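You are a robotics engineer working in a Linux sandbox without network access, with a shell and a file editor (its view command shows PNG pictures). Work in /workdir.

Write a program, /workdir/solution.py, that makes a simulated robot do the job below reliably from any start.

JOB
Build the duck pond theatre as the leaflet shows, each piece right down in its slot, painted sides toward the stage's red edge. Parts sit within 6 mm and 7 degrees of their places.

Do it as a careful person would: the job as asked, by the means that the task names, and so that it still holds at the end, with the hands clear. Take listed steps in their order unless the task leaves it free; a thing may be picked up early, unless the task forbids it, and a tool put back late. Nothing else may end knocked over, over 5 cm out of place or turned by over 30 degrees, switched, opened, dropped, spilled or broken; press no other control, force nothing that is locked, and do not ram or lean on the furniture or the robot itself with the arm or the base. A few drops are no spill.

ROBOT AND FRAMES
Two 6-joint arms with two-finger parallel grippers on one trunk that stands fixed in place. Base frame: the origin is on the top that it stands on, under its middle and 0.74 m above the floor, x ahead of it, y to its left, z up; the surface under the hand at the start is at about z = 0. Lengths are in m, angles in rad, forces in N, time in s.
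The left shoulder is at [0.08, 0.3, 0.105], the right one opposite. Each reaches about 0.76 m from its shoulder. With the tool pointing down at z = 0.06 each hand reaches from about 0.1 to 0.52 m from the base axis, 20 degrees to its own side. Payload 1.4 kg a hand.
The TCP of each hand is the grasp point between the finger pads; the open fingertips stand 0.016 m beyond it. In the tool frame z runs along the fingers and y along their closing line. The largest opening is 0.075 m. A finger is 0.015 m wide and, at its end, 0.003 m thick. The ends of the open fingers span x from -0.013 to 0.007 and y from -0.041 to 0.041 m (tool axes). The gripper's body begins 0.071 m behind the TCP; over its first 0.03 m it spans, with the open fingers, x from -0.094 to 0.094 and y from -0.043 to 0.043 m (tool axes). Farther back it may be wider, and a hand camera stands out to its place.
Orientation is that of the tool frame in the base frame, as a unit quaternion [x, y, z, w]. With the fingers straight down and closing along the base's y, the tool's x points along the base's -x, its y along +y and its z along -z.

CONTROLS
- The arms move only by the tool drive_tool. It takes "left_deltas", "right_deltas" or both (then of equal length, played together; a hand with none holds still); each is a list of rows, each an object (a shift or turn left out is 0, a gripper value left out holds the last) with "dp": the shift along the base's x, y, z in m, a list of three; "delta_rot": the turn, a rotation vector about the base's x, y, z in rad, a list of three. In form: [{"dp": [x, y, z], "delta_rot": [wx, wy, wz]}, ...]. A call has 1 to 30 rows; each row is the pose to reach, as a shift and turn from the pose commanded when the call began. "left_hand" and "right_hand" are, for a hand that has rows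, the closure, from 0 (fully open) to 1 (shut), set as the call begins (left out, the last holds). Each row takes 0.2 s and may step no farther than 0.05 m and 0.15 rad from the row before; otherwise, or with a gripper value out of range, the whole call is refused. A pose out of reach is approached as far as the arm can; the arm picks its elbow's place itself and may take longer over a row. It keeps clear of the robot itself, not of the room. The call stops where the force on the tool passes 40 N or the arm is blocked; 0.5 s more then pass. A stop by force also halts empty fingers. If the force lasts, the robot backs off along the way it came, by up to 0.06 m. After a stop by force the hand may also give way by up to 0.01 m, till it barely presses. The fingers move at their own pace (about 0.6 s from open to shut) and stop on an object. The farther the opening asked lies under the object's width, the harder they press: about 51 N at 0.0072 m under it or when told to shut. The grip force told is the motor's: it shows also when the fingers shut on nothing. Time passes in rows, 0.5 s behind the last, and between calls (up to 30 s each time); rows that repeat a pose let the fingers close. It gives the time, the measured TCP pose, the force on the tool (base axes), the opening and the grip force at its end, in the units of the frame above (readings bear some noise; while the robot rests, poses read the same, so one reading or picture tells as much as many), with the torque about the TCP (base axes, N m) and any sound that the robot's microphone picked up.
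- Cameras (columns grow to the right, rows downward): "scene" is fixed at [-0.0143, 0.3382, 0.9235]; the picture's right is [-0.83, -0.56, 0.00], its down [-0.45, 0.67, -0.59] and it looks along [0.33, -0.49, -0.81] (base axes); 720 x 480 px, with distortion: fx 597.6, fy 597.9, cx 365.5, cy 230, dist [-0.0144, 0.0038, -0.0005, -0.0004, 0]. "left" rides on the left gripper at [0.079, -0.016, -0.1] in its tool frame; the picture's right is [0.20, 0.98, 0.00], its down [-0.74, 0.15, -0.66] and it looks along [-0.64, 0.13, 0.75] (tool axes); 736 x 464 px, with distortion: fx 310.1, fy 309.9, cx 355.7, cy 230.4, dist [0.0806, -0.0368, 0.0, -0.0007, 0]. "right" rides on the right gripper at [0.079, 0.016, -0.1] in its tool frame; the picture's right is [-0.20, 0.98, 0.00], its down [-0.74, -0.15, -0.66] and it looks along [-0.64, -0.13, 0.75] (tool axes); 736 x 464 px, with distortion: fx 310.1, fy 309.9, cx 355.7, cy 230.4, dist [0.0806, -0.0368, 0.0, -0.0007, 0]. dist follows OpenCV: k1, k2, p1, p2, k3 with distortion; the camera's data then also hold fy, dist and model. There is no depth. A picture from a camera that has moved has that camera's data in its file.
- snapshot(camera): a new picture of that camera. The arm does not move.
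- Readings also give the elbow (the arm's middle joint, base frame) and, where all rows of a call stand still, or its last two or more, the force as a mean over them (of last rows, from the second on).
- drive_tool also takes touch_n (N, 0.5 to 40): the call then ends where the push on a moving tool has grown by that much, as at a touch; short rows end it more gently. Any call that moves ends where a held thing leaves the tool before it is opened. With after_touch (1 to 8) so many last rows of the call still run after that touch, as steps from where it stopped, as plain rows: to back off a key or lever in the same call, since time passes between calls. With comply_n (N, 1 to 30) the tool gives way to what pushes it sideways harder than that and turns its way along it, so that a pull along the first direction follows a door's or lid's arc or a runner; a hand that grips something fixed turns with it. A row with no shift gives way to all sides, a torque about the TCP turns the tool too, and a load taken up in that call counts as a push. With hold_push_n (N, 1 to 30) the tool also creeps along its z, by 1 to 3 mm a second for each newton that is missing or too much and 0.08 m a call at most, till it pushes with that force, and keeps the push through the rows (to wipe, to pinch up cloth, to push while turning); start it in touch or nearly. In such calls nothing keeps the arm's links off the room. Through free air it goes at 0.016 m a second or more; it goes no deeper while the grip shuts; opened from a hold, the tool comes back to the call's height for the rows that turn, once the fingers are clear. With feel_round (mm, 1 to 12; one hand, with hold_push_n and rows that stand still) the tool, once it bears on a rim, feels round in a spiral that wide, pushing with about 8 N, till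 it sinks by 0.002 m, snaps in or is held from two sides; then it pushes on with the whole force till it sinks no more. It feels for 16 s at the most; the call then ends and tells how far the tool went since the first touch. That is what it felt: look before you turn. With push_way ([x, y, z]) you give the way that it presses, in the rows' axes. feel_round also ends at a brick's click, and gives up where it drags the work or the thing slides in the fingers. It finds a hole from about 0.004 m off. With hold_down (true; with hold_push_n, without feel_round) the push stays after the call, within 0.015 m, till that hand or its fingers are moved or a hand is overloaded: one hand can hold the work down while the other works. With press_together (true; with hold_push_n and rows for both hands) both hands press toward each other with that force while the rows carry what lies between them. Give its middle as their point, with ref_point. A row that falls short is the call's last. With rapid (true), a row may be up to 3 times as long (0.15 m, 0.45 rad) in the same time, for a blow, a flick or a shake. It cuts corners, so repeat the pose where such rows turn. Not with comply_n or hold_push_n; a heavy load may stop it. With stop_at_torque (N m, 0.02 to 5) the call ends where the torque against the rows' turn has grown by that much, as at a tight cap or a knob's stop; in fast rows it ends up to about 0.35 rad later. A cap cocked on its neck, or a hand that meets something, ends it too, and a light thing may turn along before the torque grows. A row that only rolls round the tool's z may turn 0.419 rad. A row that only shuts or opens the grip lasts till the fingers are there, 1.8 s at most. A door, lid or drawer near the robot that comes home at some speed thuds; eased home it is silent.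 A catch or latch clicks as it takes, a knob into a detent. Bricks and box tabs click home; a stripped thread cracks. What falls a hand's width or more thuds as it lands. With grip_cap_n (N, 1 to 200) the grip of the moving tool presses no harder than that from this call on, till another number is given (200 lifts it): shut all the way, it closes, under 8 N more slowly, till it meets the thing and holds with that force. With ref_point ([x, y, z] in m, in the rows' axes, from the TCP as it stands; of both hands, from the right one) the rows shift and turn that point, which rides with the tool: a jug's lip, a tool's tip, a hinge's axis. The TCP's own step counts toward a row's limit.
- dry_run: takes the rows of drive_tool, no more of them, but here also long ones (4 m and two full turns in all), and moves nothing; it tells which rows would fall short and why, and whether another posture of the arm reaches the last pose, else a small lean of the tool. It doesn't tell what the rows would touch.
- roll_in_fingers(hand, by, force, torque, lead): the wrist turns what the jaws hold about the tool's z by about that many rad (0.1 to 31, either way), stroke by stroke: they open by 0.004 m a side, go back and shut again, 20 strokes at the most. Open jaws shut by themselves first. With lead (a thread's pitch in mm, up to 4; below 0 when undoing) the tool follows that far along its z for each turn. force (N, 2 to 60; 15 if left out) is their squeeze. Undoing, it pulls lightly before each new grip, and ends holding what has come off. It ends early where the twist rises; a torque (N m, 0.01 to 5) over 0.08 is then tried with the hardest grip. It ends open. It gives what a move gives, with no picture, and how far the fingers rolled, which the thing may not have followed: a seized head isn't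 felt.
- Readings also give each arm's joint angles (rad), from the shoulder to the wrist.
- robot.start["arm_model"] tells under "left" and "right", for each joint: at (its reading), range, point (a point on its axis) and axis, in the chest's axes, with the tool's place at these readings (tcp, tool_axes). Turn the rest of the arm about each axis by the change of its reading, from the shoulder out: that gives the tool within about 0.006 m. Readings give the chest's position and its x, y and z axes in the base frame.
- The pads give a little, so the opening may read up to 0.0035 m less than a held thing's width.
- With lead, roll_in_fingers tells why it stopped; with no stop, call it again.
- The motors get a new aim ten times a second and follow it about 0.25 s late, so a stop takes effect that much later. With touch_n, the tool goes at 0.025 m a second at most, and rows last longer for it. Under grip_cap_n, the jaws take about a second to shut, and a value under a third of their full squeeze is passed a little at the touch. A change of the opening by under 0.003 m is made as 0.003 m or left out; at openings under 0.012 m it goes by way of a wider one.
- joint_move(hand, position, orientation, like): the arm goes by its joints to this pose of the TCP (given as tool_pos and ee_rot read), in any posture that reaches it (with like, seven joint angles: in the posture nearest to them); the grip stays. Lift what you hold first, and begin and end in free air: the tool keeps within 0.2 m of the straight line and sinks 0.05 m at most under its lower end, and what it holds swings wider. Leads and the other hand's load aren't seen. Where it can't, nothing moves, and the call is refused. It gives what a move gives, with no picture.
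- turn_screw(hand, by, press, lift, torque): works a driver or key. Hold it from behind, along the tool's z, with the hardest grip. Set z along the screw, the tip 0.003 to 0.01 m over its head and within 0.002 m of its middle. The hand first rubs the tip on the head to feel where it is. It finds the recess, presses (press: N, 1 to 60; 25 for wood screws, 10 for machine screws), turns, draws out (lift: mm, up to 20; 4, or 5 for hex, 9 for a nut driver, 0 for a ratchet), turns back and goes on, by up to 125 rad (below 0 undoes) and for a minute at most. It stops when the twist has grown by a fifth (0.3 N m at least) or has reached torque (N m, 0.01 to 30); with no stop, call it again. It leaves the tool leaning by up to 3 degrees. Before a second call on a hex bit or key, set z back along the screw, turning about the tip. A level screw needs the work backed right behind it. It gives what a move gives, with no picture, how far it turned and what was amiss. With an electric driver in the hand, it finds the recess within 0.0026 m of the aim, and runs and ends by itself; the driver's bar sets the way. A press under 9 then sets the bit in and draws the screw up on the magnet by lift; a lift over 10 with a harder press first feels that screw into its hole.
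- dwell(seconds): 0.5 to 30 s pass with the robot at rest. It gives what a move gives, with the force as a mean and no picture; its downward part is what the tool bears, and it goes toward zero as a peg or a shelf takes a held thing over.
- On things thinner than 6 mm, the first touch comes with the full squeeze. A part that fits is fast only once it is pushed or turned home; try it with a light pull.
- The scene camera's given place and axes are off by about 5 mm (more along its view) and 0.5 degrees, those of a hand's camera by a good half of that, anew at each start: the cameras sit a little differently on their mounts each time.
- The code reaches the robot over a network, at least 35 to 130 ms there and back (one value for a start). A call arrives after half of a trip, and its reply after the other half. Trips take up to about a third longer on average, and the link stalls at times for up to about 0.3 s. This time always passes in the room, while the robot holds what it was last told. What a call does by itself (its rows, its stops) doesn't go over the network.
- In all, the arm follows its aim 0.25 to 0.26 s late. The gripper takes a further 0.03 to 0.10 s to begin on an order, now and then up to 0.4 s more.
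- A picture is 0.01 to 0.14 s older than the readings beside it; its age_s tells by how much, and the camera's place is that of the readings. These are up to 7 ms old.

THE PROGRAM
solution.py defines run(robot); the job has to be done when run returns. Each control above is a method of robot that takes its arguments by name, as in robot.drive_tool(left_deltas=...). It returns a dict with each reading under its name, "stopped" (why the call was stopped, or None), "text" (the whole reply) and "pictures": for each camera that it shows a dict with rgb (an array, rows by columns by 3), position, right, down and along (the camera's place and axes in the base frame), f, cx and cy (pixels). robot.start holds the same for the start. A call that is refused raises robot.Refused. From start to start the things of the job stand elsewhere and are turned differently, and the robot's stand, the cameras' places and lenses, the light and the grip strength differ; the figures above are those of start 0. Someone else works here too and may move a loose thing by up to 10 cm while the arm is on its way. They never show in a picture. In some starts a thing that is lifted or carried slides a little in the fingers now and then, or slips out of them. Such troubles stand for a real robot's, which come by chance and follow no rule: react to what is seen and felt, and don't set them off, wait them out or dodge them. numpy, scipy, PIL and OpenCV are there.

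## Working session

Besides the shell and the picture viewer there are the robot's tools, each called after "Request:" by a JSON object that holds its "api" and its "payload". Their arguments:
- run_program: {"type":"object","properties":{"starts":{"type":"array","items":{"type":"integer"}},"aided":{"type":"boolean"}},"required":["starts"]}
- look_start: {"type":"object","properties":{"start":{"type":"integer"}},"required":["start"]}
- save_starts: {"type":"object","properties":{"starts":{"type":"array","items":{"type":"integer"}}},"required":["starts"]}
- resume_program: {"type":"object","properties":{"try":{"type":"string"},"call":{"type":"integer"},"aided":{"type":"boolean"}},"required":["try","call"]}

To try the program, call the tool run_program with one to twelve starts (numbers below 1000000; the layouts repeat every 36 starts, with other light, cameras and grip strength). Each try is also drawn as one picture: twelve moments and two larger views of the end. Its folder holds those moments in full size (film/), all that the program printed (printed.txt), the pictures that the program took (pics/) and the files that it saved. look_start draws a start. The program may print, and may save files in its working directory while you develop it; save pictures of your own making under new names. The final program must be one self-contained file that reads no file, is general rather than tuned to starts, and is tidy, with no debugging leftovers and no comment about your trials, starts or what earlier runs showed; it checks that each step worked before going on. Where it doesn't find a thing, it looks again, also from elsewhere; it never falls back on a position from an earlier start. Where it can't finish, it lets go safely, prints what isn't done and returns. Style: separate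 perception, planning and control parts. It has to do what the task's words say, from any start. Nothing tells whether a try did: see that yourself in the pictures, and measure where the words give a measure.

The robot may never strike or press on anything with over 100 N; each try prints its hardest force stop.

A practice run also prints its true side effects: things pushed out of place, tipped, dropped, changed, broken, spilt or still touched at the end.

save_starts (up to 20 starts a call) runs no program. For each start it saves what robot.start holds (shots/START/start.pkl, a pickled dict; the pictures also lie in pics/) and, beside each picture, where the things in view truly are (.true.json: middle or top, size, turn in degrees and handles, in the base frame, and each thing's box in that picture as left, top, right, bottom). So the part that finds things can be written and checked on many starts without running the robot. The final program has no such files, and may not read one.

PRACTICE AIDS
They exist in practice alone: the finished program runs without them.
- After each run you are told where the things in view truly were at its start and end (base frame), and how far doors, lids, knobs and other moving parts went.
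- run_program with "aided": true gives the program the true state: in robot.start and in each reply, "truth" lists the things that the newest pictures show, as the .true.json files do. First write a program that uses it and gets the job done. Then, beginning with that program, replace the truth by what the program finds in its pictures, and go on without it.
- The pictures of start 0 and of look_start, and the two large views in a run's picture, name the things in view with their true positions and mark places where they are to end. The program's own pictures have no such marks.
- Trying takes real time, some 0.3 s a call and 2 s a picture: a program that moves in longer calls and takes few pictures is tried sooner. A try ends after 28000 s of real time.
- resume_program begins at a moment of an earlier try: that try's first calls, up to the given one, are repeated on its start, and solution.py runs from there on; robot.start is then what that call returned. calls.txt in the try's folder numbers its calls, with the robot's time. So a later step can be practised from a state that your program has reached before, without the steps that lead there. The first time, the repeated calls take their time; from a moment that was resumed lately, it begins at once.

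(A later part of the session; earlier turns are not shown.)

```bash
cd /workdir; cat src/p7_plan.py
```

```text
# ======================================================================================
# Planning
# ======================================================================================


def other(hand):
    return HANDS[hand == "left"]


def nearest(bodies, centres, radii, horizon=0.04):
    """For each set of balls the least distance to the bodies, up to the horizon."""
    points, radii = centres.reshape(-1, 3).T.copy(), np.broadcast_to(radii, centres.shape[:-1]).ravel()
    least = np.full(len(radii), horizon)

    def near(local, low, high, chosen):
        return np.maximum(low[:, None] - local, local - high[:, None]).max(0) - radii[chosen] < least[chosen]

    for body in bodies:
        local = body.pose[:3, :3].T @ (points - body.pose[:3, 3:])
        some = np.flatnonzero(near(local, body.shape.low, body.shape.high, np.s_[:]))
        for solid, box in zip(body.shape.solids, body.shape.boxes) if len(some) else ():
            few = some[near(local.take(some, 1), *box, some)]
            if len(few):
                least[few] = np.minimum(least[few], solid.distance(local.take(few, 1).T) - radii[few])
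    return least.reshape(centres.shape[:-1]).min(-1)


def between(first, first_radii, second, second_radii):
    """The least distance between two sets of balls, or between those of each pair in two stacks of sets."""
    if first.ndim == 3:
        pairs = zip(first, np.broadcast_to(second, (len(first), *second.shape[-2:])))
        return np.array([between(a, first_radii, b, second_radii) for a, b in pairs])
    return ((cdist(first, second) - second_radii).min(1) - first_radii).min()


class Space:
    """The room that one arm has, with a certain gap between its fingers and perhaps a piece between them."""
    LEAST_MARGIN = 0.045

    def __init__(self, world, hand, gap, held=None, grip=None, without=(), extra=(), alone=False):
        self.world, self.hand, self.chain, self.gap, self.stand = world, hand, CHAINS[hand], gap, world.belief.stand(hand)
        self.bodies = [*extra] + [body for body in world.obstacles() if body is not held and body not in without]
        self.load = None if held is None else carry(grip, held.shape.points[held.shape.rank < 0.12])
        self.errors = world.belief.joint_errors(hand, world.belief.readings[hand], np.zeros(6))
        self.rivals = []
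        if not alone:
            self.beside(world.belief.joints(other(hand)))

    def beside(self, q, gap=None):
        """Keeps clear of the other arm at these joint angles, in truth and as the robot reckons it."""
        self.rivals.append((self.world.arm_balls(other(self.hand), q, gap), self.world.read_balls(other(self.hand), q, gap)))
        return self

    def near_seat(self, piece, play=SLOT_PLAY):
        self.bodies = [self.world.giving_way(body, piece, play) for body in self.bodies]
        return self

    def balls(self, q):
        return carry(self.stand, self.chain.balls(q, self.gap))

    def solve(self, tool):
        return self.chain.solve(inverse(self.stand) @ tool)

    def tool(self, q):
        return self.stand @ self.chain.tool(q)

    def margin(self, q):
        return np.minimum(self.chain.margin(q), self.chain.margin(q - self.errors))

    def clearance(self, q):
        """For a stack of joint angles; where a joint is too near its limit there is none."""
        reached = self.margin(q) > self.LEAST_MARGIN
        result, q = np.full(len(q), -1.0), q[reached]
        if len(q):
            centres, radii = self.balls(q), self.chain.radii
            if self.load is not None:
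                centres = np.concatenate([carry(self.tool(q), self.load), centres], 1)
                radii = np.r_[np.full(len(self.load), MM), radii]
            least = nearest(self.bodies, centres[:, :-5], radii[:-5])
            least = np.minimum(least, 2 * (between(centres[:, :-15], radii[:-15], centres[:, -9:], radii[-9:]) - 0.012))
            for true, read in self.rivals:
                apart = between(centres, radii, true, self.chain.berth)
                near = apart < 0.08
                reckoned = between(self.world.read_balls(self.hand, q[near], self.gap), self.chain.radii, read, self.chain.berth)
                least[near] = np.min([least[near], apart[near], reckoned - 0.003], 0)
            result[reached] = least
        return result

    def line(self, tool, shift, step=0.004):
        """Joint angles along a straight shift of the tool."""
        count = int(np.ceil(np.linalg.norm(shift) / step))
        return self.solve(shifted(tool, np.linspace(0, 1, count + 1)[:, None] * shift))

    def way_out(self, tool):
        """The best straight shift in the plane of the pads that takes the fingers clear, and the clearance on it."""
        best = (-np.inf, None, -1)
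        for angle in np.radians([0, 20, -20, 40, -40, 65, -65, 90, -90]):
            way = tool[:3, :3] @ (np.sin(angle), 0, -np.cos(angle))
            clearances = self.clearance(self.line(tool, 0.1 * way, 0.005))
            for end in range(3, len(clearances)):
                least = clearances[:end + 1].min()
                if clearances[end] > 0.0105 and least > -0.002:
                    score = min(least, 0.004) * 1000 - 0.4 * abs(angle) - 0.08 * end + 70 * min(clearances[end], 0.018)
                    best = max(best, (score, 0.005 * end * way, least), key=lambda option: option[0])
        return best[1:]


class Router:
    """Finds paths in joint space that keep more room the farther they are from their ends."""
    ROOM = 0.018
    WEIGHTS = np.array([0.45, 0.45, 0.35, 0.26, 0.2, 0.12])

    def __init__(self, space, start, goal, rng):
        self.space, self.rng, self.ends = space, rng, np.array([start, goal])
        space.LEAST_MARGIN = min(space.LEAST_MARGIN, space.margin(self.ends).min() - 0.005)
        self.at_ends = np.maximum(space.clearance(self.ends), (-0.03, -0.004))

    def length(self, step):
        return np.linalg.norm(step * self.WEIGHTS, axis=-1)

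    def free(self, a, b):
        q = np.linspace(a, b, int(self.length(b - a) / 0.006) + 2)
        needed = np.minimum(self.room, (self.at_ends - 0.0015 + 0.12 * self.length(q[:, None] - self.ends)).min(1))
        return all((self.space.clearance(q[part]) >= needed[part]).all() for part in (np.s_[3::6], np.s_[:]))

    def route(self):
        for self.room in (self.ROOM, self.ROOM / 2):
            path = list(self.ends) if self.free(*self.ends) else self._grown()
            if path:
                return self._shortened(path)
        return None

    def _roomier(self, q):
        """A short step from these joint angles that gains room and height."""
        way, best = np.zeros(6), []
        for length, scatter in ((0.006, 1), (0.012, 0.3), (0.025, 0.2), (0.04, 0.12)):
            ways = unit(way + scatter * self.rng.normal(size=(60, 6)))
            nodes = q + length * ways / self.WEIGHTS
            gains = self.space.clearance(nodes) + 0.1 * self.space.tool(nodes)[:, 2, 3] + 0.04 * np.minimum(self.space.margin(nodes), 0.3)
            order = np.argsort(-gains)
            way, best = unit(ways[order[:4]].mean(0)), [nodes[order[0]]] + best
        return next((node for node in best if self.free(q, node)), q)

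    def _grown(self):
        """Grows two trees from the ends till they meet: first out of the narrows, then at random."""
        chain = self.space.chain
        low, high = np.maximum(self.ends.min(0) - 0.8, chain.LOW), np.minimum(self.ends.max(0) + 0.8, chain.HIGH)
        trees = [[[end]] for end in self.ends]
        for attempt in range(700):
            grown, opposite = trees[attempt % 2], trees[1 - attempt % 2]
            if attempt < 10 or self.rng.random() < 0.05:
                branch = grown[-1] if attempt < 10 else grown[self.rng.integers(len(grown))]
                node = self._roomier(branch[-1])
            else:
                aim = self.rng.uniform(low, high)
                branch = min(grown, key=lambda path: self.length(path[-1] - aim))
                node = branch[-1] + (aim - branch[-1]) * min(1, self.rng.uniform(0.04, 0.16) / self.length(aim - branch[-1]))
            if self.free(branch[-1], node):
                grown.append(branch + [node])
                meeting = min(opposite, key=lambda path: self.length(path[-1] - node))
                if self.free(node, meeting[-1]):
                    path = grown[-1] + meeting[::-1]
                    return path[::-1] if attempt % 2 else path
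        return None

    def _shortened(self, path):
        kept, here = [path[0]], 0
        while here < len(path) - 1:
            here = next(k for k in range(len(path) - 1, here, -1) if k == here + 1 or self.free(path[here], path[k]))
            kept.append(path[here])
        return kept


class Grasp:
    """A hand, the tool's pose in the frame of the piece that it takes, and the piece's width there. If it takes
    the piece from the other hand, the offer is that arm's joint angles."""
    OPENING, RELEASE = 0.010, 0.005

    def __init__(self, hand, tool, width, opening=OPENING):
        self.hand, self.tool, self.width, self.open_gap, self.offer = hand, tool, width, width + opening, None


def thickness(piece):
    return piece.shape.handle.high[2] - piece.shape.handle.low[2]


def face_grasps(piece):
    """Poses of the tool that pinch the piece by its faces, with a mark for how well each holds it."""
    solid = piece.shape.handle
    step = np.clip((solid.high - solid.low)[:2] / 12, 0.003, 0.011)
    middle = (solid.high + solid.low) / 2
    offsets = [np.arange(-int(h / s), int(h / s) + 1) * s for h, s in zip((solid.high - solid.low)[:2] / 2, step)]
    spots = np.array([(middle[2], middle[0] + y, middle[1] + z) for y in offsets[0] for z in offsets[1]])
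    tools, marks = [], []
    for side, tilt in itertools.product((1, -1), np.radians(np.arange(-170, 181, 10))):
        axes = about(0, tilt) @ np.array([[0, side, 0], [side, 0, 0], [0, 0, -1]])
        frames = pose(spots - axes @ PINCH, axes)
        cover = (solid.distance(carry(frames, PAD)) < -0.0008).mean(1)
        roots = carry(frames, [(x, 0, -0.055) for x in np.linspace(-0.09, 0.005, 12)])
        kept = (cover > 0.45) & (piece.shape.distance(roots).min(1) > 0)
        mark = 4 * np.minimum(cover, 0.85) - 14 * np.abs(spots[:, 1]) - 3 * spots[:, 2] - 0.3 * min(tilt ** 2, 2)
        tools.append(frames[kept])
        marks.append(mark[kept])
    return np.concatenate(tools), np.concatenate(marks)


class Station:
    """Where a hand takes a piece, or leaves it in its seat, with a mark for how well each grasp suits that."""

    def __init__(self, world, piece, hand, tools, room, play, at_seat):
        rise, width = piece.part.gate + 0.005, thickness(piece)
        places = [world.goal(piece) @ piece.part.way_in(h) if at_seat else shifted(piece.pose, h * UP) for h in (0, rise)]
        self.tools, self.room, self.exits = places[0] @ tools, room, {}
        gap = width + (Grasp.RELEASE if at_seat else Grasp.OPENING)
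        self.open = Space(world, hand, gap, without=[piece], alone=True)
        shut = Space(world, hand, width, without=[piece], alone=True)
        if at_seat:
            self.open.near_seat(piece, play), shut.near_seat(piece, play)
        low, high = (shut.solve(place @ tools) for place in places)
        margins = np.minimum(shut.margin(low), shut.margin(high))
        self.marks = np.full(len(tools), -np.inf)
        self.open.LEAST_MARGIN = shut.LEAST_MARGIN = 0.03 + 12 * room
        reached = np.flatnonzero(margins > shut.LEAST_MARGIN)
        for batch in np.array_split(reached, len(reached) // 200 + 1) if len(reached) else ():
            least = self.open.clearance(low[batch])
            batch, least = batch[least > room], least[least > room]
            least = np.minimum(least, shut.clearance(high[batch]))
            self.marks[batch] = np.where(least > room, 7 * np.minimum(margins[batch], 0.2) + 400 * np.minimum(least, 0.005), -np.inf)
        self.open.bodies.append(Body(piece.shape, places[0]))

    def has_exit(self, index):
        if index not in self.exits:
            out, least = self.open.way_out(self.tools[index])
            self.exits[index] = out is not None and least > min(self.room - 0.001, 0.001)
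        return self.exits[index]


def can_set_in(world, piece):
    """Whether the hand that holds the piece can bring it to its seat as it is held now."""
    tool = inverse(world.belief[piece.name])[None]
    station = Station(world, piece, world.holder(piece), tool, -0.0015, SLOT_PLAY, True)
    return np.isfinite(station.marks[0])


def find_offer(world, piece, give, take, rng):
    """Joint angles at which one hand holds the piece out for the other, or None."""
    grasps, radii, berth = (give, take), CHAINS[give.hand].radii, CHAINS[give.hand].berth
    giver = Space(world, give.hand, give.open_gap, piece, inverse(give.tool), alone=True)
    taker = Space(world, take.hand, take.open_gap, without=[piece], alone=True)
    spots = carry(world.trunk.pose, rng.uniform((0.15, -0.2, 0.18), (0.45, 0.2, 0.45), (6000, 3)))
    frames = pose(spots, Rotation.from_quat(rng.normal(size=(len(spots), 4))).as_matrix())
    for _ in range(4):
        margins = np.min([space.margin(space.solve(frames @ grasp.tool @ pose((0, 0, back))))
                          for space, grasp in zip((giver, taker), grasps) for back in (0, -0.05)], 0)
        order = np.argsort(frames[:, 2, 3] - 2 * np.minimum(margins, 0.25))[:60]
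        frames, margins = frames[order[margins[order] > 0]], margins[order[margins[order] > 0]]
        if len(frames) == 0:
            return None
        q = giver.solve(frames @ give.tool), taker.solve(frames @ take.tool)
        read = [world.read_balls(grasp.hand, angles, grasp.open_gap) for grasp, angles in zip(grasps, q)]
        room = np.min([giver.clearance(q[0]) - 0.022, taker.clearance(q[1]) - 0.022, 0.1 * margins,
                       between(giver.balls(q[0]), radii, taker.balls(q[1]), berth), between(read[0], radii, read[1], berth)], 0)
        best = np.argsort(-room)[:15]
        for k in best[room[best] > 0.008][:2]:
            sides = [Space(world, grasp.hand, grasp.open_gap, without=[piece], extra=[Body(piece.shape, frames[k])],
                           alone=True).beside(rival[k], max(give.open_gap, take.open_gap)) for grasp, rival in zip(grasps, q[::-1])]
            if all(side.way_out(frames[k] @ grasp.tool)[1] > 0.002 for side, grasp in zip(sides, grasps)):
                return q[0][k]
        frames = np.repeat(frames[best], 100, 0)
        frames = pose(frames[:, :3, 3] + rng.normal(0, 0.03, (len(frames), 3)),
                      Rotation.from_rotvec(rng.normal(0, 0.2, (len(frames), 3))).as_matrix() @ frames[:, :3, :3])
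    return None


def rooms_between(firsts, seconds):
    """For each pair of grasps from the two lists, about how far apart the hands are while both hold the piece."""
    chain = CHAINS[firsts[0].hand]
    few = np.r_[0:len(chain.hand):5, -9:-5]
    a, b = (np.array([carry(g.tool, CHAINS[g.hand].hand_balls(g.open_gap)[few]) for g in grasps]) for grasps in (firsts, seconds))
    radii = chain.hand[few, 3]
    gaps = (cdist(balls, b.reshape(-1, 3)).reshape(len(few), len(b), -1) - radii[:, None, None] for balls in a)
    return np.array([(gap.min(0) - radii).min(1) for gap in gaps]) - 0.01


class GraspPlanner:
    """Finds the shortest chain of grasps, from hand to hand, that takes a piece to its seat."""

    def __init__(self, world, piece, rng, room, play):
        self.world, self.piece, self.rng = world, piece, rng
        self.tools, self.marks = face_grasps(piece)
        self.width, self.holder = thickness(piece), world.holder(piece)
        self.goals = {hand: Station(world, piece, hand, self.tools, room, play, True) for hand in HANDS}
        self.starts = {hand: Station(world, piece, hand, self.tools, room, play, False) for hand in HANDS if not self.holder}

    def direct(self):
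        """A grasp that serves from where the piece stands to its seat."""
        options = [(self.marks[k] + both[k], hand, k) for hand in self.starts
                   for both in [np.minimum(self.starts[hand].marks, self.goals[hand].marks)] for k in np.flatnonzero(np.isfinite(both))]
        for _, hand, k in sorted(options, reverse=True)[:60]:
            if self.starts[hand].has_exit(k) and self.goals[hand].has_exit(k):
                return Grasp(hand, self.tools[k], self.width)
        return None

    def indirect(self):
        """The next grasp of the best chain with one or two changes of hand."""
        if self.holder:
            held = Grasp(self.holder, inverse(self.world.belief[self.piece.name]), self.world.belief.gaps[self.holder])
            held.mark, held.has_exit = 0, lambda: True
            firsts = {self.holder: [held]}
        else:
            firsts = {hand: self._some(hand, self.starts[hand], 400) for hand in HANDS}
        lasts = {hand: self._some(hand, self.goals[hand], 80) for hand in HANDS}
        short = [chain for hand in firsts for chain in self._chains(firsts[hand], lasts[other(hand)])]
        long = (chain for hand in firsts for chain in self._chains(firsts[hand], self._some(other(hand), None, 300), lasts[hand]))
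        for chains in (short, long):
            chains = (grasps for _, grasps in sorted(chains, key=lambda chain: -chain[0]) if grasps[0].has_exit() and grasps[-1].has_exit())
            for grasps in itertools.islice(chains, 15):
                offers = (find_offer(self.world, self.piece, *pair, self.rng) for pair in zip(grasps, grasps[1:]))
                grasps[1].offer = next(offers)
                if grasps[1].offer is not None and all(offer is not None for offer in offers):
                    return grasps[1] if self.holder else grasps[0]
        return None

    def _some(self, hand, station, count):
        """A varied choice among the grasps that suit a station, or among all."""
        marks, grasps = self.marks + (station.marks if station else 0), []
        for k in np.argsort(-marks - 1.5 * self.rng.gumbel(size=len(marks)))[:min(count, np.isfinite(marks).sum())]:
            grasps.append(Grasp(hand, self.tools[k], self.width))
            grasps[-1].mark, grasps[-1].has_exit = marks[k], functools.partial(Station.has_exit, station, k)
        return grasps

    def _chains(self, firsts, seconds, thirds=None):
        """For each second grasp, a first and perhaps a third that go well with it, and the chain's mark."""
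        sides = [firsts] if thirds is None else [firsts, thirds]
        if not seconds or not all(sides):
            return []
        marks, partners = np.array([grasp.mark for grasp in seconds]), []
        for side in sides:
            rooms = rooms_between(seconds, side)
            fits = np.where(rooms > 0.005, 150 * np.minimum(rooms, 0.035), -np.inf) + [grasp.mark for grasp in side]
            fits = fits + 0.4 * self.rng.gumbel(size=fits.shape)
            marks = marks + fits.max(1)
            partners.append([side[k] for k in fits.argmax(1)])
        return [(mark, (first, second, *third)) for mark, second, first, *third in zip(marks, seconds, *partners) if np.isfinite(mark)]


def choose_grasp(world, piece, rng):
    """The next grasp on the piece's way: roomy rather than tight, and by one hand rather than by two."""
    planners = []
    for room, play in ((0.0025, 0), (0.001, SLOT_PLAY / 3), (0.0005, 0.8 * SLOT_PLAY)):
        planners.append(GraspPlanner(world, piece, rng, room, play))
        if grasp := planners[-1].direct():
            return grasp
    return planners[0].indirect() or planners[2].indirect()


def choose_steadying(world, piece):
    """A grasp whose wide open fingers go round the top of a leaning piece and close where it would stand upright."""
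    tools, width, opening = face_grasps(piece)[0], thickness(piece), 0.028
    heights = carry(tools, PINCH[None])[:, 0, 2]
    places = world.leaning(piece, 0) @ tools[heights > heights.max() - 0.02]
    options = []
    for hand in HANDS:
        space = Space(world, hand, width + opening, alone=True)
        q = space.solve(places)
        free = Space(world, hand, width + opening, without=[piece], alone=True).clearance(q)
        marks = 7 * np.minimum(space.margin(q), 0.2) + 100 * np.minimum(free, 0.015) - 5 * np.abs(places[:, 1, 3])
        options += [(marks[k], space, places[k]) for k in np.flatnonzero((free > 0.005) & (space.clearance(q) > 0.001))]
    for _, space, tool in sorted(options, key=lambda option: -option[0])[:40]:
        if space.way_out(tool)[1] > 0.001:
            return Grasp(space.hand, inverse(piece.pose) @ tool, width, opening)
    return None


def choose_view(world, space, hand, points, facing, rng, distance=0.15, room=0.02):
    """Joint angles from which the hand's camera sees the points best: from the side they face, and from no
    nearer than the distance."""
    chain, mount, target, here = space.chain, world.belief[hand, "mount"], points.mean(0), world.belief.joints(hand)
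    scene, rival = world.bodies(), world.arm_balls(other(hand))

    def framed(local):
        slopes = local[..., :2] / np.maximum(local[..., 2:], 1e-3)
        return np.minimum(1.05 - np.abs(slopes[..., 0]), np.minimum(slopes[..., 1] + 0.68, 0.6 * np.abs(slopes[..., 0]) - 0.05 - slopes[..., 1]))

    def share_seen(camera):
        eye = camera[:3, 3]
        lengths, rays = np.linalg.norm(points - eye, axis=1), unit(points - eye)
        seen = (trace(eye, rays, scene, 0.3 * MM)[0] > lengths - MM) & (framed(rays @ camera[:3, :3]) > 0)
        along = np.clip((rival - eye) @ rays.T, 0, lengths)
        gaps = np.linalg.norm(eye + along[..., None] * rays - rival[:, None], axis=2)
        return (seen & (gaps > chain.radii[:, None]).all(0)).mean()

    q, best = rng.uniform(chain.LOW, chain.HIGH, (30000, 6)), []
    q[:, 0] = rng.uniform(-1.3, 1.7, len(q))
    for scatter in (0.25, 0.12, 0.06):
        cameras = space.tool(q) @ mount
        offsets = cameras[:, :3, 3] - target
        lengths = np.linalg.norm(offsets, axis=1)
        scores = np.log(np.maximum(offsets @ unit(np.asarray(facing, float)), 1e-3) / lengths) - np.abs(np.log(lengths / distance))
        scores += 4 * np.minimum(framed(carry(inverse(cameras), points[::len(points) // 7 + 1])), 0.2).mean(1)
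        scores += 3 * np.minimum(np.sin(q[:, 4]), 0.6) - 0.06 * np.linalg.norm(q - here, axis=1)
        order = np.flatnonzero((space.margin(q) > 0.08) & (cameras[:, 2, 3] > 0.05) & (offsets[:, 2] > 0.01))
        order = order[np.argsort(-scores[order])][:300]
        order = order[space.clearance(q[order]) > room][:25]
        best = sorted(best + [(scores[k] + 3 * share_seen(cameras[k]), q[k]) for k in order], key=lambda option: -option[0])[:5]
        if not best:
            return None
        q = np.vstack([angles + rng.normal(0, scatter, (500, 6)) for _, angles in best])
    return best[0][1]
```

```bash
cd /workdir; cat src/p9_job.py
```

```text
# ======================================================================================
# The job
# ======================================================================================


class Builder:
    PARKED = np.array([-0.75, -0.35, 1.45, 1.1, 1.57, 0.0])
    MOST_STEPS = 10
    ROUGHLY = np.diag([1, 1, 0.5, 0.05, 0.05, 0.05])
    FEELERS = np.array([(0, 0), (0, 0), (1, 0), (-1, 0), (0, 1.3), (0, -1.3)]) * MM

    def __init__(self, robot):
        self.robot, self.world = robot, World()
        self.belief, self.eyes = self.world.belief, Eyes(robot, self.world)
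        self.arms = {hand: Arm(robot, hand, self.belief) for hand in HANDS}
        self.rng = np.random.default_rng(1)

    # Moving about

    def space(self, hand, **options):
        held = self.world.held_by(hand)
        return Space(self.world, hand, self.arms[hand].gap, held, held and self.belief[held.name], **options)

    def go(self, hand, q):
        if q is None or np.isnan(q).any():
            raise Trouble("the %s arm does not reach" % hand)
        arm, space = self.arms[hand], self.space(hand)
        path = Router(space, self.belief.joints(hand), q, self.rng).route()
        if path is None:
            raise Trouble("no free path for the %s arm" % hand)
        arm.travel(space, path)
        if arm.adrift and space.clearance(q[None])[0] > 0.02:
            arm.anchor()

    def park(self, hand):
        if np.abs(self.belief.joints(hand) - self.PARKED).max() > 0.15:
            self.go(hand, self.PARKED)

    def withdraw(self, hand, space):
        """Draws open fingers off what is between them."""
        arm, space.LEAST_MARGIN = self.arms[hand], 0.01
        out = space.way_out(arm.tool)[0]
        arm.glide(shifted(arm.tool, -0.035 * arm.tool[:3, 2] if out is None else out))

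    # Looking

    def look(self, camera, *pieces):
        """Looks again where the board or the stage is not as it should be: the arm may still have been swinging,
        or else the stage has been pushed."""
        for attempt in range(3):
            sight = self.eyes.look(camera, *pieces)
            if False not in (sight.get(self.world.board), sight.get(self.world.stage)):
                break
            SAY("fixture missed", sight.get(self.world.board), sight.get(self.world.stage))
            self.belief.note(self.robot.dwell(seconds=0.5))
            if attempt == 1 and sight.get(self.world.stage) is False:
                self.belief.loosen("stage", 60 * World.BRUSHED)
        return sight

    def watch(self, hand, points, facing, pieces=(), space=None, **options):
        """Moves a hand to where it sees the points, and looks."""
        self.go(hand, choose_view(self.world, space or self.space(hand), hand, points, facing, self.rng, **options))
        return self.look(hand, *pieces)

    def survey(self, hand, pieces, distance=0.24):
        """Looks at the theatre from one side to see how these pieces stand in it. Tells of each whether it was there."""
        self.park(other(hand))
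        points = np.vstack([piece.outline(40 // len(pieces) + 3) for piece in pieces])
        self.watch(hand, points, (-0.9, -CHAINS[hand].side, 1), distance=distance, room=0.03)
        view, sight = self.eyes.last_view, {}
        for piece in pieces:
            self.belief.renew(piece.name, World.IN_SLOT if piece.part.hangs else World.TIPPED)
        for piece in pieces:
            sight[piece] = self.eyes.examine(view, piece, *self.world.bearers(piece), *self.world.riders(piece)).get(piece)
        SAY("survey", *["%s:%s/%.0f" % (p.name[:8], sight[p], 1000 * turn_vector(self.belief[p.name])[1]) for p in pieces])
        return sight

    def prepare(self):
        if not self.eyes.find_board():
            raise Trouble("the stage is not in sight")
        for hand, arm in self.arms.items():
            arm.anchor()
            self.eyes.calibrate_mount(hand)
            arm.glide(shifted(arm.tool, 0.03 * UP), 0.02)
            self.park(hand)
        for hand, arm in self.arms.items():
            side = -CHAINS[hand].side
            for (x, y), (u, v), distance in (((0.03, 0.12), (-0.3, 0.2), 0.33), ((0, 0), (0, 1), 0.25), ((0.03, 0.2), (-0.8, -0.3), 0.25)):
                spots = np.array(list(itertools.product((-0.08, 0, 0.08), (-0.1, 0, 0.1), [0.03]))) + (x, side * y, 0)
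                self.watch(hand, spots, (u, side * v, 1), distance=distance, room=0.039)
                if arm.gap > 0.05:
                    arm.grip(0.014, 5)
                    self.eyes.calibrate_mount(hand)
            self.park(hand)

    def feel(self, piece):
        """Makes sure by the gap between the fingers that the piece is still there."""
        hand = self.world.holder(piece)
        if self.arms[hand].gap < 0.0015:
            self.belief.hand_over(piece.name, None)
            piece.lost = True
            raise Trouble("the %s has slipped out of the %s hand" % (piece.name, hand))

    def watch_held(self, piece, facing, heading):
        """Looks at a held piece with the other hand's camera, and at its seat if it is heading there by these joint angles."""
        hand = other(self.world.holder(piece))
        space, points = self.space(hand), self.world.landmarks(piece) if heading else piece.outline(40)
        for q in heading:
            space.beside(q)
        distance = max(0.15, 0.75 * np.ptp(points, axis=0).max())
        return self.watch(hand, points, piece.pose[:3, :3] @ facing, (piece, *self.world.bearers(piece)), space, distance=distance).get(piece)

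    def check_grip(self, piece, heading=()):
        """Finds how the piece sits in its hand now."""
        for slide, facing in ((0.006, (-1, 0, 0.5)), (0.012, (-1, 0, 1.2)), (0.015, (1, 0, 1))):
            self.feel(piece)
            self.belief.let_slip(piece.name, spread(slide, 0, slide, 0, 10 * slide, 0))
            if self.watch_held(piece, facing, heading):
                self.look(self.world.holder(piece), piece, *self.world.bearers(piece))
                return
        raise Trouble("the %s is not to be seen in the hand" % piece.name)

    def look_both(self, piece):
        near = (piece, *self.world.bearers(piece))
        sights = [self.look(hand, *near).get(piece) for hand in sorted(HANDS, key=lambda hand: hand == self.world.holder(piece))]
        return any(sights)

    # Taking

    def reach(self, piece, grasp):
        """Brings the open fingers round the piece."""
        hand, arm = grasp.hand, self.arms[grasp.hand]
        if abs(arm.gap - grasp.open_gap) > 0.0025:
            arm.grip(grasp.open_gap, 4)
        space, planned = self.space(hand), piece.pose
        space.LEAST_MARGIN = 0.02
        out = space.way_out(planned @ grasp.tool)[0]
        if out is None:
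            raise Trouble("no way for the fingers to the %s" % piece.name)
        self.go(hand, space.solve(shifted(planned @ grasp.tool, out)))
        if self.look(hand, piece).get(piece) is False or np.linalg.norm(piece.pose[:3, 3] - planned[:3, 3]) > 0.012:
            raise Trouble("the %s is not where it was" % piece.name)
        weights = np.diag([0.5, 1, 0.5, 0.03, 0.03, 0.03]) @ np.kron(np.eye(2), arm.tool[:3, :3].T)
        arm.settle(shifted(piece.pose @ grasp.tool, out), weights, 0.002, 2)
        arm.glide(piece.pose @ grasp.tool)
        self.look(hand, piece)
        arm.settle(piece.pose @ grasp.tool, weights, 0.0012, 3)

    def close_on(self, piece, grasp):
        arm = self.arms[grasp.hand]
        self.reach(piece, grasp)
        arm.grip(0, 6)
        SAY("shut", difference(arm.tool, piece.pose @ grasp.tool), arm.gap)
        if not -0.004 < arm.gap - grasp.width < 0.002 or arm.gap < 0.0015:
            raise Trouble("the fingers have missed the %s" % piece.name)

    def steady(self, piece):
        """Stands a piece that leans in its slot upright, between fingers that all but close."""
        grasp = choose_steadying(self.world, piece)
        if grasp is None:
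            raise Trouble("no way to stand the %s upright" % piece.name)
        arm = self.arms[grasp.hand]
        self.park(other(grasp.hand))
        self.reach(piece, grasp)
        arm.grip(grasp.width + 0.002, 6)
        arm.grip(grasp.open_gap - 0.01, 4)
        self.belief.reset(piece.name, World.TIPPED, piece.part.seat, "stage")
        self.withdraw(grasp.hand, self.space(grasp.hand))

    def take(self, piece, grasp):
        arm = self.arms[grasp.hand]
        self.park(other(grasp.hand))
        self.close_on(piece, grasp)
        self.belief.loosen(piece.name, World.IN_SLOT)
        self.belief.hand_over(piece.name, grasp.hand)
        lifted = shifted(arm.tool, (piece.part.gate + 0.008) * UP)
        arm.glide(lifted, 0.003)
        if arm.tool[2, 3] < lifted[2, 3] - 0.003:
            arm.glide(shifted(lifted, 0.002 * UP), 0.003)
        self.belief.loosen("board", spread(0.0002, 0.0002, 0, 0, 0, 0.0005))
        self.belief.lay_flat(piece.name)
        self.belief.let_slip(piece.name, spread(0.002, 0, 0.002, 0, 0.02, 0))
        self.feel(piece)
        self.look(grasp.hand, piece)
        SAY("grip", difference(self.belief[piece.name], inverse(grasp.tool)))

    def pass_on(self, piece, grasp):
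        giver = self.arms[other(grasp.hand)]
        self.park(grasp.hand)
        self.go(giver.hand, grasp.offer)
        self.check_grip(piece)
        self.close_on(piece, grasp)
        self.feel(piece)
        self.belief.hand_over(piece.name, grasp.hand)
        giver.grip(giver.gap + Grasp.OPENING + 0.001, 4)
        self.belief.lay_flat(piece.name)
        self.withdraw(giver.hand, self.space(giver.hand))
        self.park(giver.hand)

    # Setting in

    def tool_for(self, piece, height, offset=0.0, seat=None):
        seat = self.world.goal(piece) if seat is None else seat
        return seat @ piece.part.way_in(height, offset) @ inverse(self.belief[piece.name])

    def bring(self, piece):
        """Carries the piece to the roomiest height from which it can sink straight to its seat.
        Tells some joint angles on the way down."""
        hand, part = self.world.holder(piece), piece.part
        space, yielding = self.space(hand, alone=True), self.space(hand, alone=True).near_seat(piece)
        space.LEAST_MARGIN = yielding.LEAST_MARGIN = 0.02
        q = space.solve(np.array([self.tool_for(piece, part.gate + rise, part.offset) for rise in np.arange(0.006, 0.06, 0.004)]))
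        room = np.where(np.minimum.accumulate(yielding.clearance(q)) > -0.002, np.minimum(space.clearance(q), 0.022), -1)
        self.park(other(hand))
        self.go(hand, q[np.argmax(room - 1e-4 * np.arange(len(q)))])
        return [angles for angles in (q[0], space.solve(self.tool_for(piece, 0))) if np.isfinite(angles).all()]

    def look_in_hand(self, piece, slip):
        """Looks with both cameras at a held piece that may have slid this far, and at what is to bear it."""
        self.feel(piece)
        self.belief.let_slip(piece.name, spread(np.array([1, 0.12, 1, 3, 10, 3]) * slip))
        for bearer in self.world.bearers(piece):
            self.belief.loosen(bearer.name, World.TIPPED / 4 if piece.part.hangs else 400 * slip * World.IN_SLOT)
        return self.look_both(piece)

    def line_up(self, piece, feeler):
        """Sets the piece's tip on the arc that leads through its gate. Tells how far the shoulder has to turn."""
        arm, part = self.arms[self.world.holder(piece)], piece.part
        tip = pose((0, 0, -part.gate))
        for trims in range(9):
            point = self.belief[piece.name] @ tip
            rate = arm.rates(point)[:, 1]
            way = rate / -rate[2]
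            entry = shifted(self.world.goal(piece) @ part.way_in(part.gate - 0.001, part.offset) @ tip, (*feeler, 0))
            aim = nudged(entry, -0.006 * way)
            miss = difference(arm.tool @ point, aim)
            weights = np.diag([1, 0.8, 0.25 if miss[2] < 0 else 0.1, max(0.02, 0.3 * part.span),
                               0.028 if part.lean[0] else 0.015, max(0.015, part.span)])
            weights[:, 2] += weights @ (way * (1, 1, 0, 1, 1, 1))
            if np.linalg.norm(weights @ miss) < 0.0006 + 0.00005 * trims or trims == 8:
                SAY("lined", miss, trims, way * MM ** 0)
                return max(miss[2] + 0.011, 0.005) / -rate[2]
            arm.trim(aim, weights, point)
            self.look(arm.hand, piece, *self.world.bearers(piece))

    def pass_gate(self, piece, heading):
        """Lines the piece up over its gate and lets it plunge through. Where it catches, lifts it and aims anew,
        also with a look from the side."""
        arm, gate, offset = self.arms[self.world.holder(piece)], piece.part.gate, piece.part.offset
        for attempt, feeler in enumerate(self.FEELERS):
            arm.settle(self.tool_for(piece, gate + 0.006, offset), self.ROUGHLY, 0.004, 1)
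            if attempt == 1:
                self.belief.let_slip(piece.name, spread(0.001, 0.0002, 0.001, 0.005, 0.01, 0.003))
                self.look(other(arm.hand), piece, *self.world.bearers(piece))
                self.watch_held(piece, (-1, CHAINS[arm.hand].side, 0.7), heading)
            if not self.look_in_hand(piece, 0.001):
                raise Trouble("the %s has moved in the fingers" % piece.name)
            arm.plunge(self.line_up(piece, feeler))
            SAY("plunged", self.world.offsets(piece).ravel(), attempt)
            if self.world.height(piece) > gate - 0.0035:
                arm.glide(self.tool_for(piece, gate - 0.007, offset), 0.003)
                SAY("pushed", self.world.offsets(piece).ravel())
            self.belief.loosen("stage", World.BRUSHED)
            if self.world.height(piece) < gate - 0.0035:
                return
        raise Trouble("the %s does not go in" % piece.name)

    def hook_on(self, piece):
        """Brings the piece's front up to its bearer, so that the hook passes behind that on the way down."""
        arm, ready = self.arms[self.world.holder(piece)], False
        for press in np.array([0.3, 0.3, 0.8, 0.5, 1.2, 0.5, 1.5, 0.5]) * MM:
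            arm.glide(self.tool_for(piece, 0.0105 if ready else 0.018, press), 0.002)
            self.look_in_hand(piece, 0.0005)
            SAY("hook", ready, self.world.standoff(piece) * 1000, self.world.height(piece) * 1000, turn_vector(self.world.bearers(piece)[0].pose)[1])
            if self.world.standoff(piece) < -0.006:
                break
            if self.world.height(piece) < 0.0135:
                return
            ready = self.world.standoff(piece) > -0.0011
        raise Trouble("the %s does not hook on" % piece.name)

    def sink_in_notch(self, piece):
        """Lets a hooked piece plunge into its notch. It is never lifted far, for its hook would draw the bearer out."""
        arm, lean = self.arms[self.world.holder(piece)], piece.part.lean[0]
        for attempt, feeler in enumerate(np.array([0, 0, 1, -1, 1.8, -1.8]) * MM):
            seat = pose(self.world.leaning(piece, lean)[:3, 3], self.world.goal(piece)[:3, :3])
            if attempt or np.linalg.norm((self.tool_for(piece, 0.0105, 0, seat) - arm.tool)[:3, 3]) > 0.004:
                arm.glide(self.tool_for(piece, 0.0105, 0, seat), 0.002)
            self.look_in_hand(piece, 0.0015)
            if self.world.standoff(piece) < -0.0045:
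                raise Trouble("the %s's hook is not behind its bearer" % piece.name)
            for _ in range(3):
                point, offsets = self.belief[piece.name], self.world.offsets(piece).mean(0)
                rate = arm.rates(point)[:, 1]
                miss = offsets[1] - (offsets[2] - NOTCH_DEPTH * MM) * rate[1] / rate[2] - feeler
                SAY("notch", offsets * 1000, miss * 1000, turn_vector(piece.pose)[1], turn_vector(self.world.bearers(piece)[0].pose)[1])
                if abs(miss) < 0.0005:
                    break
                arm.trim(shifted(arm.tool @ point, (0, -miss, 0)), np.diag([0.3, 1, 0.4, 0.02, 0.02, 0.01]), point)
                self.look(arm.hand, piece, *self.world.bearers(piece))
            arm.plunge(max(self.world.height(piece) + 0.001, 0.005) / -rate[2])
            SAY("plunged", self.world.offsets(piece).ravel(), attempt)
            if self.world.height(piece) < 0.0055:
                return

    def set_in(self, piece):
        hand, bearers = self.world.holder(piece), self.world.bearers(piece)
        arm = self.arms[hand]
        heading = self.bring(piece)
        self.check_grip(piece, heading)
        if not can_set_in(self.world, piece):
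            return
        self.pass_gate(piece, heading)
        if piece.part.hangs:
            self.hook_on(piece)
            self.sink_in_notch(piece)
            upright = shifted(self.world.leaning(piece, 0.005), self.world.offsets(piece).mean(0) * (0, 1, 0))
            arm.glide(upright @ inverse(self.belief[piece.name]), 0.002)
            self.belief.reset(bearers[0].name, World.TIPPED, bearers[0].part.seat, "stage")
        else:
            arm.glide(self.tool_for(piece, 0), 0.003)
        seen = self.look_in_hand(piece, 0.002)
        SAY("sunk", self.world.offsets(piece).ravel(), seen, turn_vector(piece.pose)[1])
        home = self.world.standoff(piece) > -0.0045 if piece.part.hangs else self.world.is_seated(piece, piece.part.gate - 0.003)
        if not (seen and home):
            raise Trouble("the %s is not down in its seat" % piece.name)
        self.belief.hand_over(piece.name, bearers[0].name if piece.part.hangs else "stage")
        arm.grip(thickness(piece) + Grasp.RELEASE, 4)
        self.withdraw(hand, self.space(hand).near_seat(piece))
        self.belief.loosen("stage", World.BRUSHED)
        self.belief.loosen(piece.name, spread(0.001, 0.001, 0.003, 0.02, 0.03, 0.01))
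        for bearer in bearers:
            self.belief.loosen(bearer.name, World.IN_SLOT)
        seen = self.look_both(piece)
        SAY("left", self.world.offsets(piece).ravel(), seen, turn_vector(piece.pose)[1])
        self.review(other(hand), piece)

    # The whole

    def review(self, hand, piece):
        """Surveys the piece just handled and the tall ones, which tip at a touch."""
        self.survey(hand, [each for each in self.world.pieces.values()
                           if self.world.is_built_in(each) and (each is piece or each.shape.high[2] > 0.1 or each.part.rests_on)])

    def come_clear(self):
        """After a step has failed: lifts what is held out of its slot and draws empty hands back."""
        for arm in self.arms.values():
            arm.back_off()
        for hand, arm in sorted(self.arms.items(), key=lambda item: bool(self.world.held_by(item[0]))):
            space = self.space(hand)
            space.LEAST_MARGIN = 0
            if self.world.held_by(hand):
                room = space.clearance(space.line(arm.tool, 0.04 * UP))
                arm.glide(shifted(arm.tool, 0.004 * np.argmax(np.minimum(room, 0.006)) * UP), 0.003)
            elif space.clearance(self.belief.joints(hand)[None])[0] < 0.006:
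                arm.grip(arm.gap + 0.006 if arm.gap < 0.02 else None, 4)
                self.withdraw(hand, self.space(hand))

    def advance(self, piece):
        """Does the next thing that the piece needs."""
        self.world.update()
        if piece.lost:
            raise Trouble("the %s is lost" % piece.name)
        if self.world.holder(piece) and can_set_in(self.world, piece):
            return self.set_in(piece)
        if self.world.is_built_in(piece):
            for hand in HANDS:
                self.survey(hand, [piece], 0.18)
            if self.is_done(piece):
                return
        if not self.world.holder(piece) and self.world.is_seated(piece):
            leaner = self.world.bearers(piece)[0] if piece.part.hangs else piece
            self.steady(leaner)
            return self.review(self.rng.choice(HANDS), leaner)
        grasp = choose_grasp(self.world, piece, self.rng)
        if grasp is None:
            raise Trouble("no way to grasp the %s" % piece.name)
        SAY("grasp", piece.name, grasp.hand, grasp.tool[:3, 2], carry(grasp.tool, PINCH) * 1000)
        return self.pass_on(piece, grasp) if self.world.holder(piece) else self.take(piece, grasp)

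    def is_done(self, piece):
        return self.world.is_built_in(piece) and self.world.is_seated(piece) and self.world.overhang(piece) < 0.0048

    def unfinished(self):
        """The pieces that are not yet right: a held one first, then in the leaflet's order."""
        return sorted((piece for piece in self.world.pieces.values() if not self.is_done(piece)),
                      key=lambda piece: not self.world.holder(piece))

    def build(self):
        steps, troubled = collections.Counter(), False
        while self.unfinished():
            piece = self.unfinished()[0]
            steps[piece] += 1
            if steps[piece] > self.MOST_STEPS:
                return
            STEP(self, piece)
            try:
                if troubled:
                    self.come_clear()
                self.advance(piece)
                troubled = False
            except (Trouble, self.robot.Refused) as trouble:
                print("Trying again:", trouble)
                troubled = True
```

```bash
cd /workdir; cat dev/rig.py dev/lib.py dev/sol_full.py dev/fake.py dev/ed.py dev/t64.py dev/show.py
```

```text
"""dev harness: logs calls, draws fits"""
import lib
from lib import *
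import traceback
class Spy:
    def __init__(s,robot): s.r=robot; s.Refused=robot.Refused; s.start=robot.start; s.n=0; s.log=[]; s.last=robot.start; s.b=None; s.t=0; s.pic=None
    def __getattr__(s,name):
        def call(**kw):
            t=time.time(); r=getattr(s.r,name)(**kw); s.n+=1; s.t+=time.time()-t
            if name!='snapshot':
                s.last=r
                if r.get('stopped') or 'out of reach' in r['text']: both('!!',s.n,name,r.get('stopped'),[l for l in r['text'].split('\n') if ':' not in l[:24]])
            else:
                s.pic=r; os.makedirs('fits',exist_ok=True); cv2.imwrite('fits/%04d.png'%s.n,r['pictures'][kw['camera']]['rgb'][...,::-1],[16,1])
            s.log.append((name,kw,{k:v for k,v in r.items() if k not in('pictures','text')})); return r
        return call
S=dict(spy=None,views=[],quiet=False)
def log(*a,flush=True):
    with open('full.txt','a') as f: print(*a,file=f)
def both(*a,**k):
    log(*a); print(*a,**k)
lib.print=both
def SAY(tag,*a):
    log('  [%d] %s'%(S['spy'].n,tag),*[np.array2string(x*1000,precision=1) if isinstance(x,np.ndarray) and x.shape==(6,) and i==0 else np.array2string(x,precision=1) if isinstance(x,np.ndarray) else x for i,x in enumerate(a)],flush=True)
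def REPORT(fit,attempt):
    spy=S['spy']; v=fit.views[0]; b=spy.b; n=spy.n
    sup=[fit.support(t) for t in fit.targets]; d=(fit.root@fit.state).reshape(-1,6)*1000
    txt='%d %s %s'%(n,v.camera,' '.join('%s:%d/%.2f'%(getattr(t,'name','b')[:5],*x) for t,x in zip(fit.targets,sup)))
    if getattr(fit,'jolted',None): txt+=' J:'+fit.jolted.name[:5]
    log('    look',txt,' '.join(np.array2string(x,precision=1).replace('  ',' ') for x in d))
    os.makedirs('fits',exist_ok=True)
    if not os.path.exists('fits/%04d.jpg'%n): cv2.imwrite('fits/%04d.jpg'%n,draw(v,fit.sets,2,flip=v.camera!='scene',text=txt,hid=True)[...,::-1],[1,75])
    be=b.belief; pic=spy.pic['pictures'][v.camera]
    S['views'].append(dict(n=n,merit=getattr(fit,'merit',0),camera=v.camera,pose=v.pose.copy(),sup=sup,readings=dict(be.readings),gaps=dict(be.gaps),ways={k:x.copy() for k,x in be.ways.items()},
        commands={h:a.command for h,a in b.arms.items()},pieces={k:p.pose.copy() for k,p in b.world.pieces.items()},stage=b.world.stage.pose.copy(),carriers=dict(be.carriers),targets=[getattr(t,'name',None) for t in fit.targets],
        tools={h:be.tool(h) for h in HANDS} if 'board' in be.blocks else None,pic={k:x for k,x in pic.items() if k!='rgb'}))
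lib.SAY=SAY; lib.REPORT=REPORT
def rigged(job):
    def run(robot):
        spy=S['spy']=Spy(robot); t=time.time()
        try:
            spy.b=b=Builder(spy); job(b,spy)
        except Exception: traceback.print_exc(file=sys.stdout)
        finally:
            print('calls',spy.n,'real %.0f'%(time.time()-t),'in calls %.0f'%spy.t,'cpu %.0f'%time.process_time(),'MB',__import__('resource').getrusage(0).ru_maxrss//1024)
            pickle.dump(dict(log=spy.log,views=S['views']),open('log.pkl','wb'))
    return run
def folder(run,st='*'): return sorted(glob.glob('/workdir/runs/%03d_start%s'%(run,st)))[0]
class Pic(dict):
    def __missing__(s,k):
        if k!='rgb': raise KeyError(k)
        return cv2.imread(s.path)[...,::-1]
def load(run,st='*'):
    f=folder(run,st); d=pickle.load(open(f+'/log.pkl','rb'))
    for v in d['views']:
        if 'rgb' in v['pic']: v['pic']['rgb']=cv2.imdecode(v['pic']['rgb'],1)
        else: v['pic']=Pic(v['pic']); v['pic'].path=f+'/fits/%04d.png'%v['n']
    return d
def checkpoint(b,tag):
    os.makedirs('state',exist_ok=True)
    pickle.dump(dict(belief=b.belief.__dict__,lost={k:p.lost for k,p in b.world.pieces.items()},arms={h:(a.command,a.extra,a.adrift,a.way_back) for h,a in b.arms.items()}),open('state/%04d.pkl'%S['spy'].n,'wb'))
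    log('== [%d] %s t=%.0f cpu=%.0f'%(S['spy'].n,tag,S['spy'].last['time_s'],time.process_time()),flush=True)
    pickle.dump(dict(log=S['spy'].log,views=S['views']),open('log.pkl','wb'))
def restore(b,run,st,n):
    d=pickle.load(open(folder(run,st)+'/state/%04d.pkl'%n,'rb')); b.belief.__dict__.update(d['belief'])
    for k,p in b.world.pieces.items(): p.lost=d['lost'][k]
    for h,a in b.arms.items(): a.command,a.extra,a.adrift,a.way_back=d['arms'][h]
    b.world.update()
def STEP(b,p):
    S['width']=thickness(p); checkpoint(b,p.name)
    if S['spy'].n>S.get('limit',900): raise SystemError('call limit')
lib.STEP=STEP
import os; os.environ["OPENBLAS_NUM_THREADS"]=os.environ["OMP_NUM_THREADS"]="1"
import glob,pickle,json,os,sys,time
_src="".join(open(f).read()+"\n\n" for f in sorted(glob.glob("/workdir/src/p*.py")))
if open('/workdir/dev/_all.py').read()!=_src: open('/workdir/dev/_all.py','w').write(_src)
exec(compile(_src,'/workdir/dev/_all.py','exec'))
np.set_printoptions(precision=4,suppress=True,linewidth=180)
def save(n,im): cv2.imwrite('/workdir/pics/'+n+'.png',np.ascontiguousarray(np.clip(im,0,255).astype(np.uint8)[...,::-1]))
def start(n): return pickle.load(open(f'/workdir/shots/{n}/start.pkl','rb'))
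def truth(n): return json.load(open(f'/workdir/shots/{n}/pics/000_scene.true.json'))['things']
def stage_xy(n):
    t=[x for x in truth(n) if x['name']=='sky flat'][0]['centre']
    return np.array([t[0]-0.182,t[1]-0.267])
def draw(view,sets,sc=1,flip=True,text='',hid=True):
    im=view.image.copy()
    if hid: m=view.cover<9; im[m]=im[m]*0.75+[0,0,40]
    im=cv2.resize(im,None,fx=sc,fy=sc,interpolation=cv2.INTER_CUBIC); im=np.clip(im,0,255).astype(np.uint8)
    for e in sets:
        if e.view is not view: continue
        px=view.project(e.points()); m=e.misses if e.misses is not None else np.zeros(len(e))
        for p,k in zip(px,m):
            cv2.circle(im,tuple(np.round(((p+.5)*sc-.5)*16).astype(int)),14,(0,0,255) if k<1 else (255,0,0),-1,cv2.LINE_AA,4)
    if flip: im=np.ascontiguousarray(im[::-1,::-1])
    cv2.putText(im,text,(5,18),0,0.55,(255,0,255),2)
    return im
def grid(ims,cols):
    ims=[cv2.resize(i,ims[0].shape[1::-1]) for i in ims]
    while len(ims)%cols: ims.append(ims[0]*0)
    return np.vstack([np.hstack(ims[i:i+cols]) for i in range(0,len(ims),cols)])
def ortho(view,o,u,v,w,h,scene=None):
    j,i=np.meshgrid(np.arange(w),np.arange(h))
    P=(np.array(o)+j[...,None]*np.array(u)+i[...,None]*np.array(v)).reshape(-1,3)
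    m=view.project(P).reshape(h,w,2).astype(np.float32); ok=view.shows(P,1).reshape(h,w)
    return cv2.remap(view.image,m[...,0],m[...,1],cv2.INTER_CUBIC),ok
FITS=[]
def REPORT(fit,attempt): FITS.append(fit)
class Still:
    def __init__(s,st): s.start=st
    def snapshot(s,camera): return s.start
def reads(belief,r):
    for h in HANDS: belief.read(h,CHAINS[h].solve(pose(r[h+'_tool_pos'],Rotation.from_quat(r[h+'_ee_rot']).as_matrix())),r[h+'_finger_gap'])
import sys; sys.path.insert(0,'/workdir/dev')
from rig import *
def job(b,spy):
    b.prepare(); b.build()
    checkpoint(b,'end'); print('UNFINISHED',[p.name for p in b.unfinished()])
    for h in HANDS: b.park(h)
run=rigged(job)
"""kinematic stand-in used only to shake out code errors"""
import rig; from rig import *
class Fake:
    class Refused(Exception): pass
    def __init__(s,n):
        s.start=start(n); s.r=dict(s.start); s.c={h:pose(s.r[h+'_tool_pos'],Rotation.from_quat(s.r[h+'_ee_rot']).as_matrix()) for h in HANDS}; s.w=None; s.rows=0
    def _follow(s,h,tool):
        if not hasattr(s,'q'): s.q={k:CHAINS[k].solve(s.c[k]) for k in HANDS}; s.rng=np.random.default_rng(0)
        c=CHAINS[h].solve(tool)-Arm.BIAS; f=Arm.LEAD+Arm.LEAD_PER_LOAD*np.abs(CHAINS[h].load(c)); d=c-s.q[h]
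        s.q[h]=np.where(np.abs(d)>f*1.05,c-np.sign(d)*f*(1+s.rng.normal(0,0.1,6)),s.q[h])
    def _r(s):
        for h in HANDS:
            s._follow(h,s.c[h]); t=CHAINS[h].tool(s.q[h])
            s.r[h+'_tool_pos']=t[:3,3]; s.r[h+'_ee_rot']=Rotation.from_matrix(t[:3,:3]).as_quat(); s.r[h+'_joint angles']=np.insert(s.q[h],2,0)
        return dict(s.r)
    def joint_move(s,hand,position,orientation,like): s.c[hand]=pose(position,Rotation.from_quat(orientation).as_matrix()); return s._r()
    def drive_tool(s,**kw):
        for h in HANDS:
            if h+'_deltas' in kw:
                R=np.array([[0]*6]+[r['dp']+r['delta_rot'] for r in kw[h+'_deltas']]); s.rows+=len(R)-1
                for a,b in zip(R,R[1:]): assert np.linalg.norm((a-b)[:3])<.05 and np.linalg.norm(turn_vector(turn(a[3:])@turn(b[3:]).T))<.15,(a,b)
                for r in R[1:]: s._follow(h,nudged(s.c[h],r))
                s.c[h]=nudged(s.c[h],R[-1])
            if h+'_hand' in kw: s.r[h+'_finger_gap']=.075*(1-kw[h+'_hand']) or S.get('width',.004)-.0008
        return s._r()
    def snapshot(s,camera): return s.start
    def dwell(s,seconds): return s._r()
if __name__=='__main__':
    lib.Eyes.examine=lambda s,c,*a: s.world.update() or dict.fromkeys([s.world.board,s.world.stage,*a],True); lib.Eyes.calibrate_mount=lambda s,h: True
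    os.chdir('/tmp'); sys.path.insert(0,'/workdir'); import solution; f=Fake(int(sys.argv[1])); solution.run(f); print('rows',f.rows)
def sub(f,a,b,new):
    f='/workdir/src/'+f; s=open(f).read(); i=s.index(a); j=s.index(b,i+1) if b else len(s); open(f,'w').write(s[:i]+new+s[j:])
def rep(f,a,b):
    f='/workdir/src/'+f; s=open(f).read(); assert s.count(a)==1,(s.count(a),a); open(f,'w').write(s.replace(a,b))
import sys; sys.path.insert(0,'/workdir/dev')
from lib import *
import lib
L=[]; F=[]
lib.SAY=lambda *a:L.append(a)
_p=Finder.proposals
def spy(s,*a):
    r=_p(s,*a); F.append((s,r)); return r
Finder.proposals=spy
def picture(crop=None):
    s,r=F[-1]; im=np.clip(s.view.image,0,255).astype(np.uint8).copy()
    for f,c in list(zip(r,((255,0,255),(0,255,255),(255,255,0),(0,0,255))))[::-1]:
        for p in s.view.project(carry(f,s.shape.some(200))): cv2.circle(im,tuple(np.round(p).astype(int)),0,c,-1)
    g=s.gains.max(0).reshape(s.size[::-1]); g=cv2.resize(np.dstack([np.clip(g*1200,0,255)]*3),im.shape[1::-1],interpolation=0).astype(np.uint8)
    return np.hstack([im,g])
if __name__=='__main__':
  ims=[]
  for n in map(int,sys.argv[1:]):
    st=start(n); w=World(); e=Eyes(Still(st),w); reads(w.belief,st); w.pieces['arch'].lost=True; ok=e.find_board(); v=e.last_view
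    T=[t for t in truth(n) if 'arch' in t['name']]
    for th in (w.leaflet,w.pieces['arch']):
        t=time.time(); L.clear(); FITS.clear(); ok=e.find(v,th)
        print(n,th.name,ok,'%.1fs'%(time.time()-t),(th.pose[:3,3] if th is w.leaflet else carry(w.belief['board'],th.middle)).round(3),(turn_vector(th.pose)*57.3).round(),' '.join('%d/%.2f/%.2f'%x[2:5] for x in L if x[0]=='proposal' and x[3]>0.3),T[0]['centre'] if T and th.part else '',np.round(list(FITS[-1].supports.values()),2).ravel())
        if th.part or not ok: ims.append(picture())
  save('a',grid(ims[:4],1))
import sys,glob,cv2,numpy as np
run,_,st=sys.argv[1].partition('.'); d=sorted(glob.glob('/workdir/runs/%03d_start%s'%(int(run),st or '*')))[0]; cols=int(sys.argv[2]); ims=[]
for n in sys.argv[3:]: ims.append(cv2.resize(cv2.imread(d+'/fits/%04d.jpg'%int(n)),(1472,928)))
while len(ims)%cols: ims.append(ims[0]*0)
im=np.vstack([np.hstack(ims[i:i+cols]) for i in range(0,len(ims),cols)]); f=min(1,1700/im.shape[1])
cv2.imwrite('/workdir/pics/a.png',cv2.resize(im,None,fx=f,fy=f,interpolation=cv2.INTER_AREA))
```

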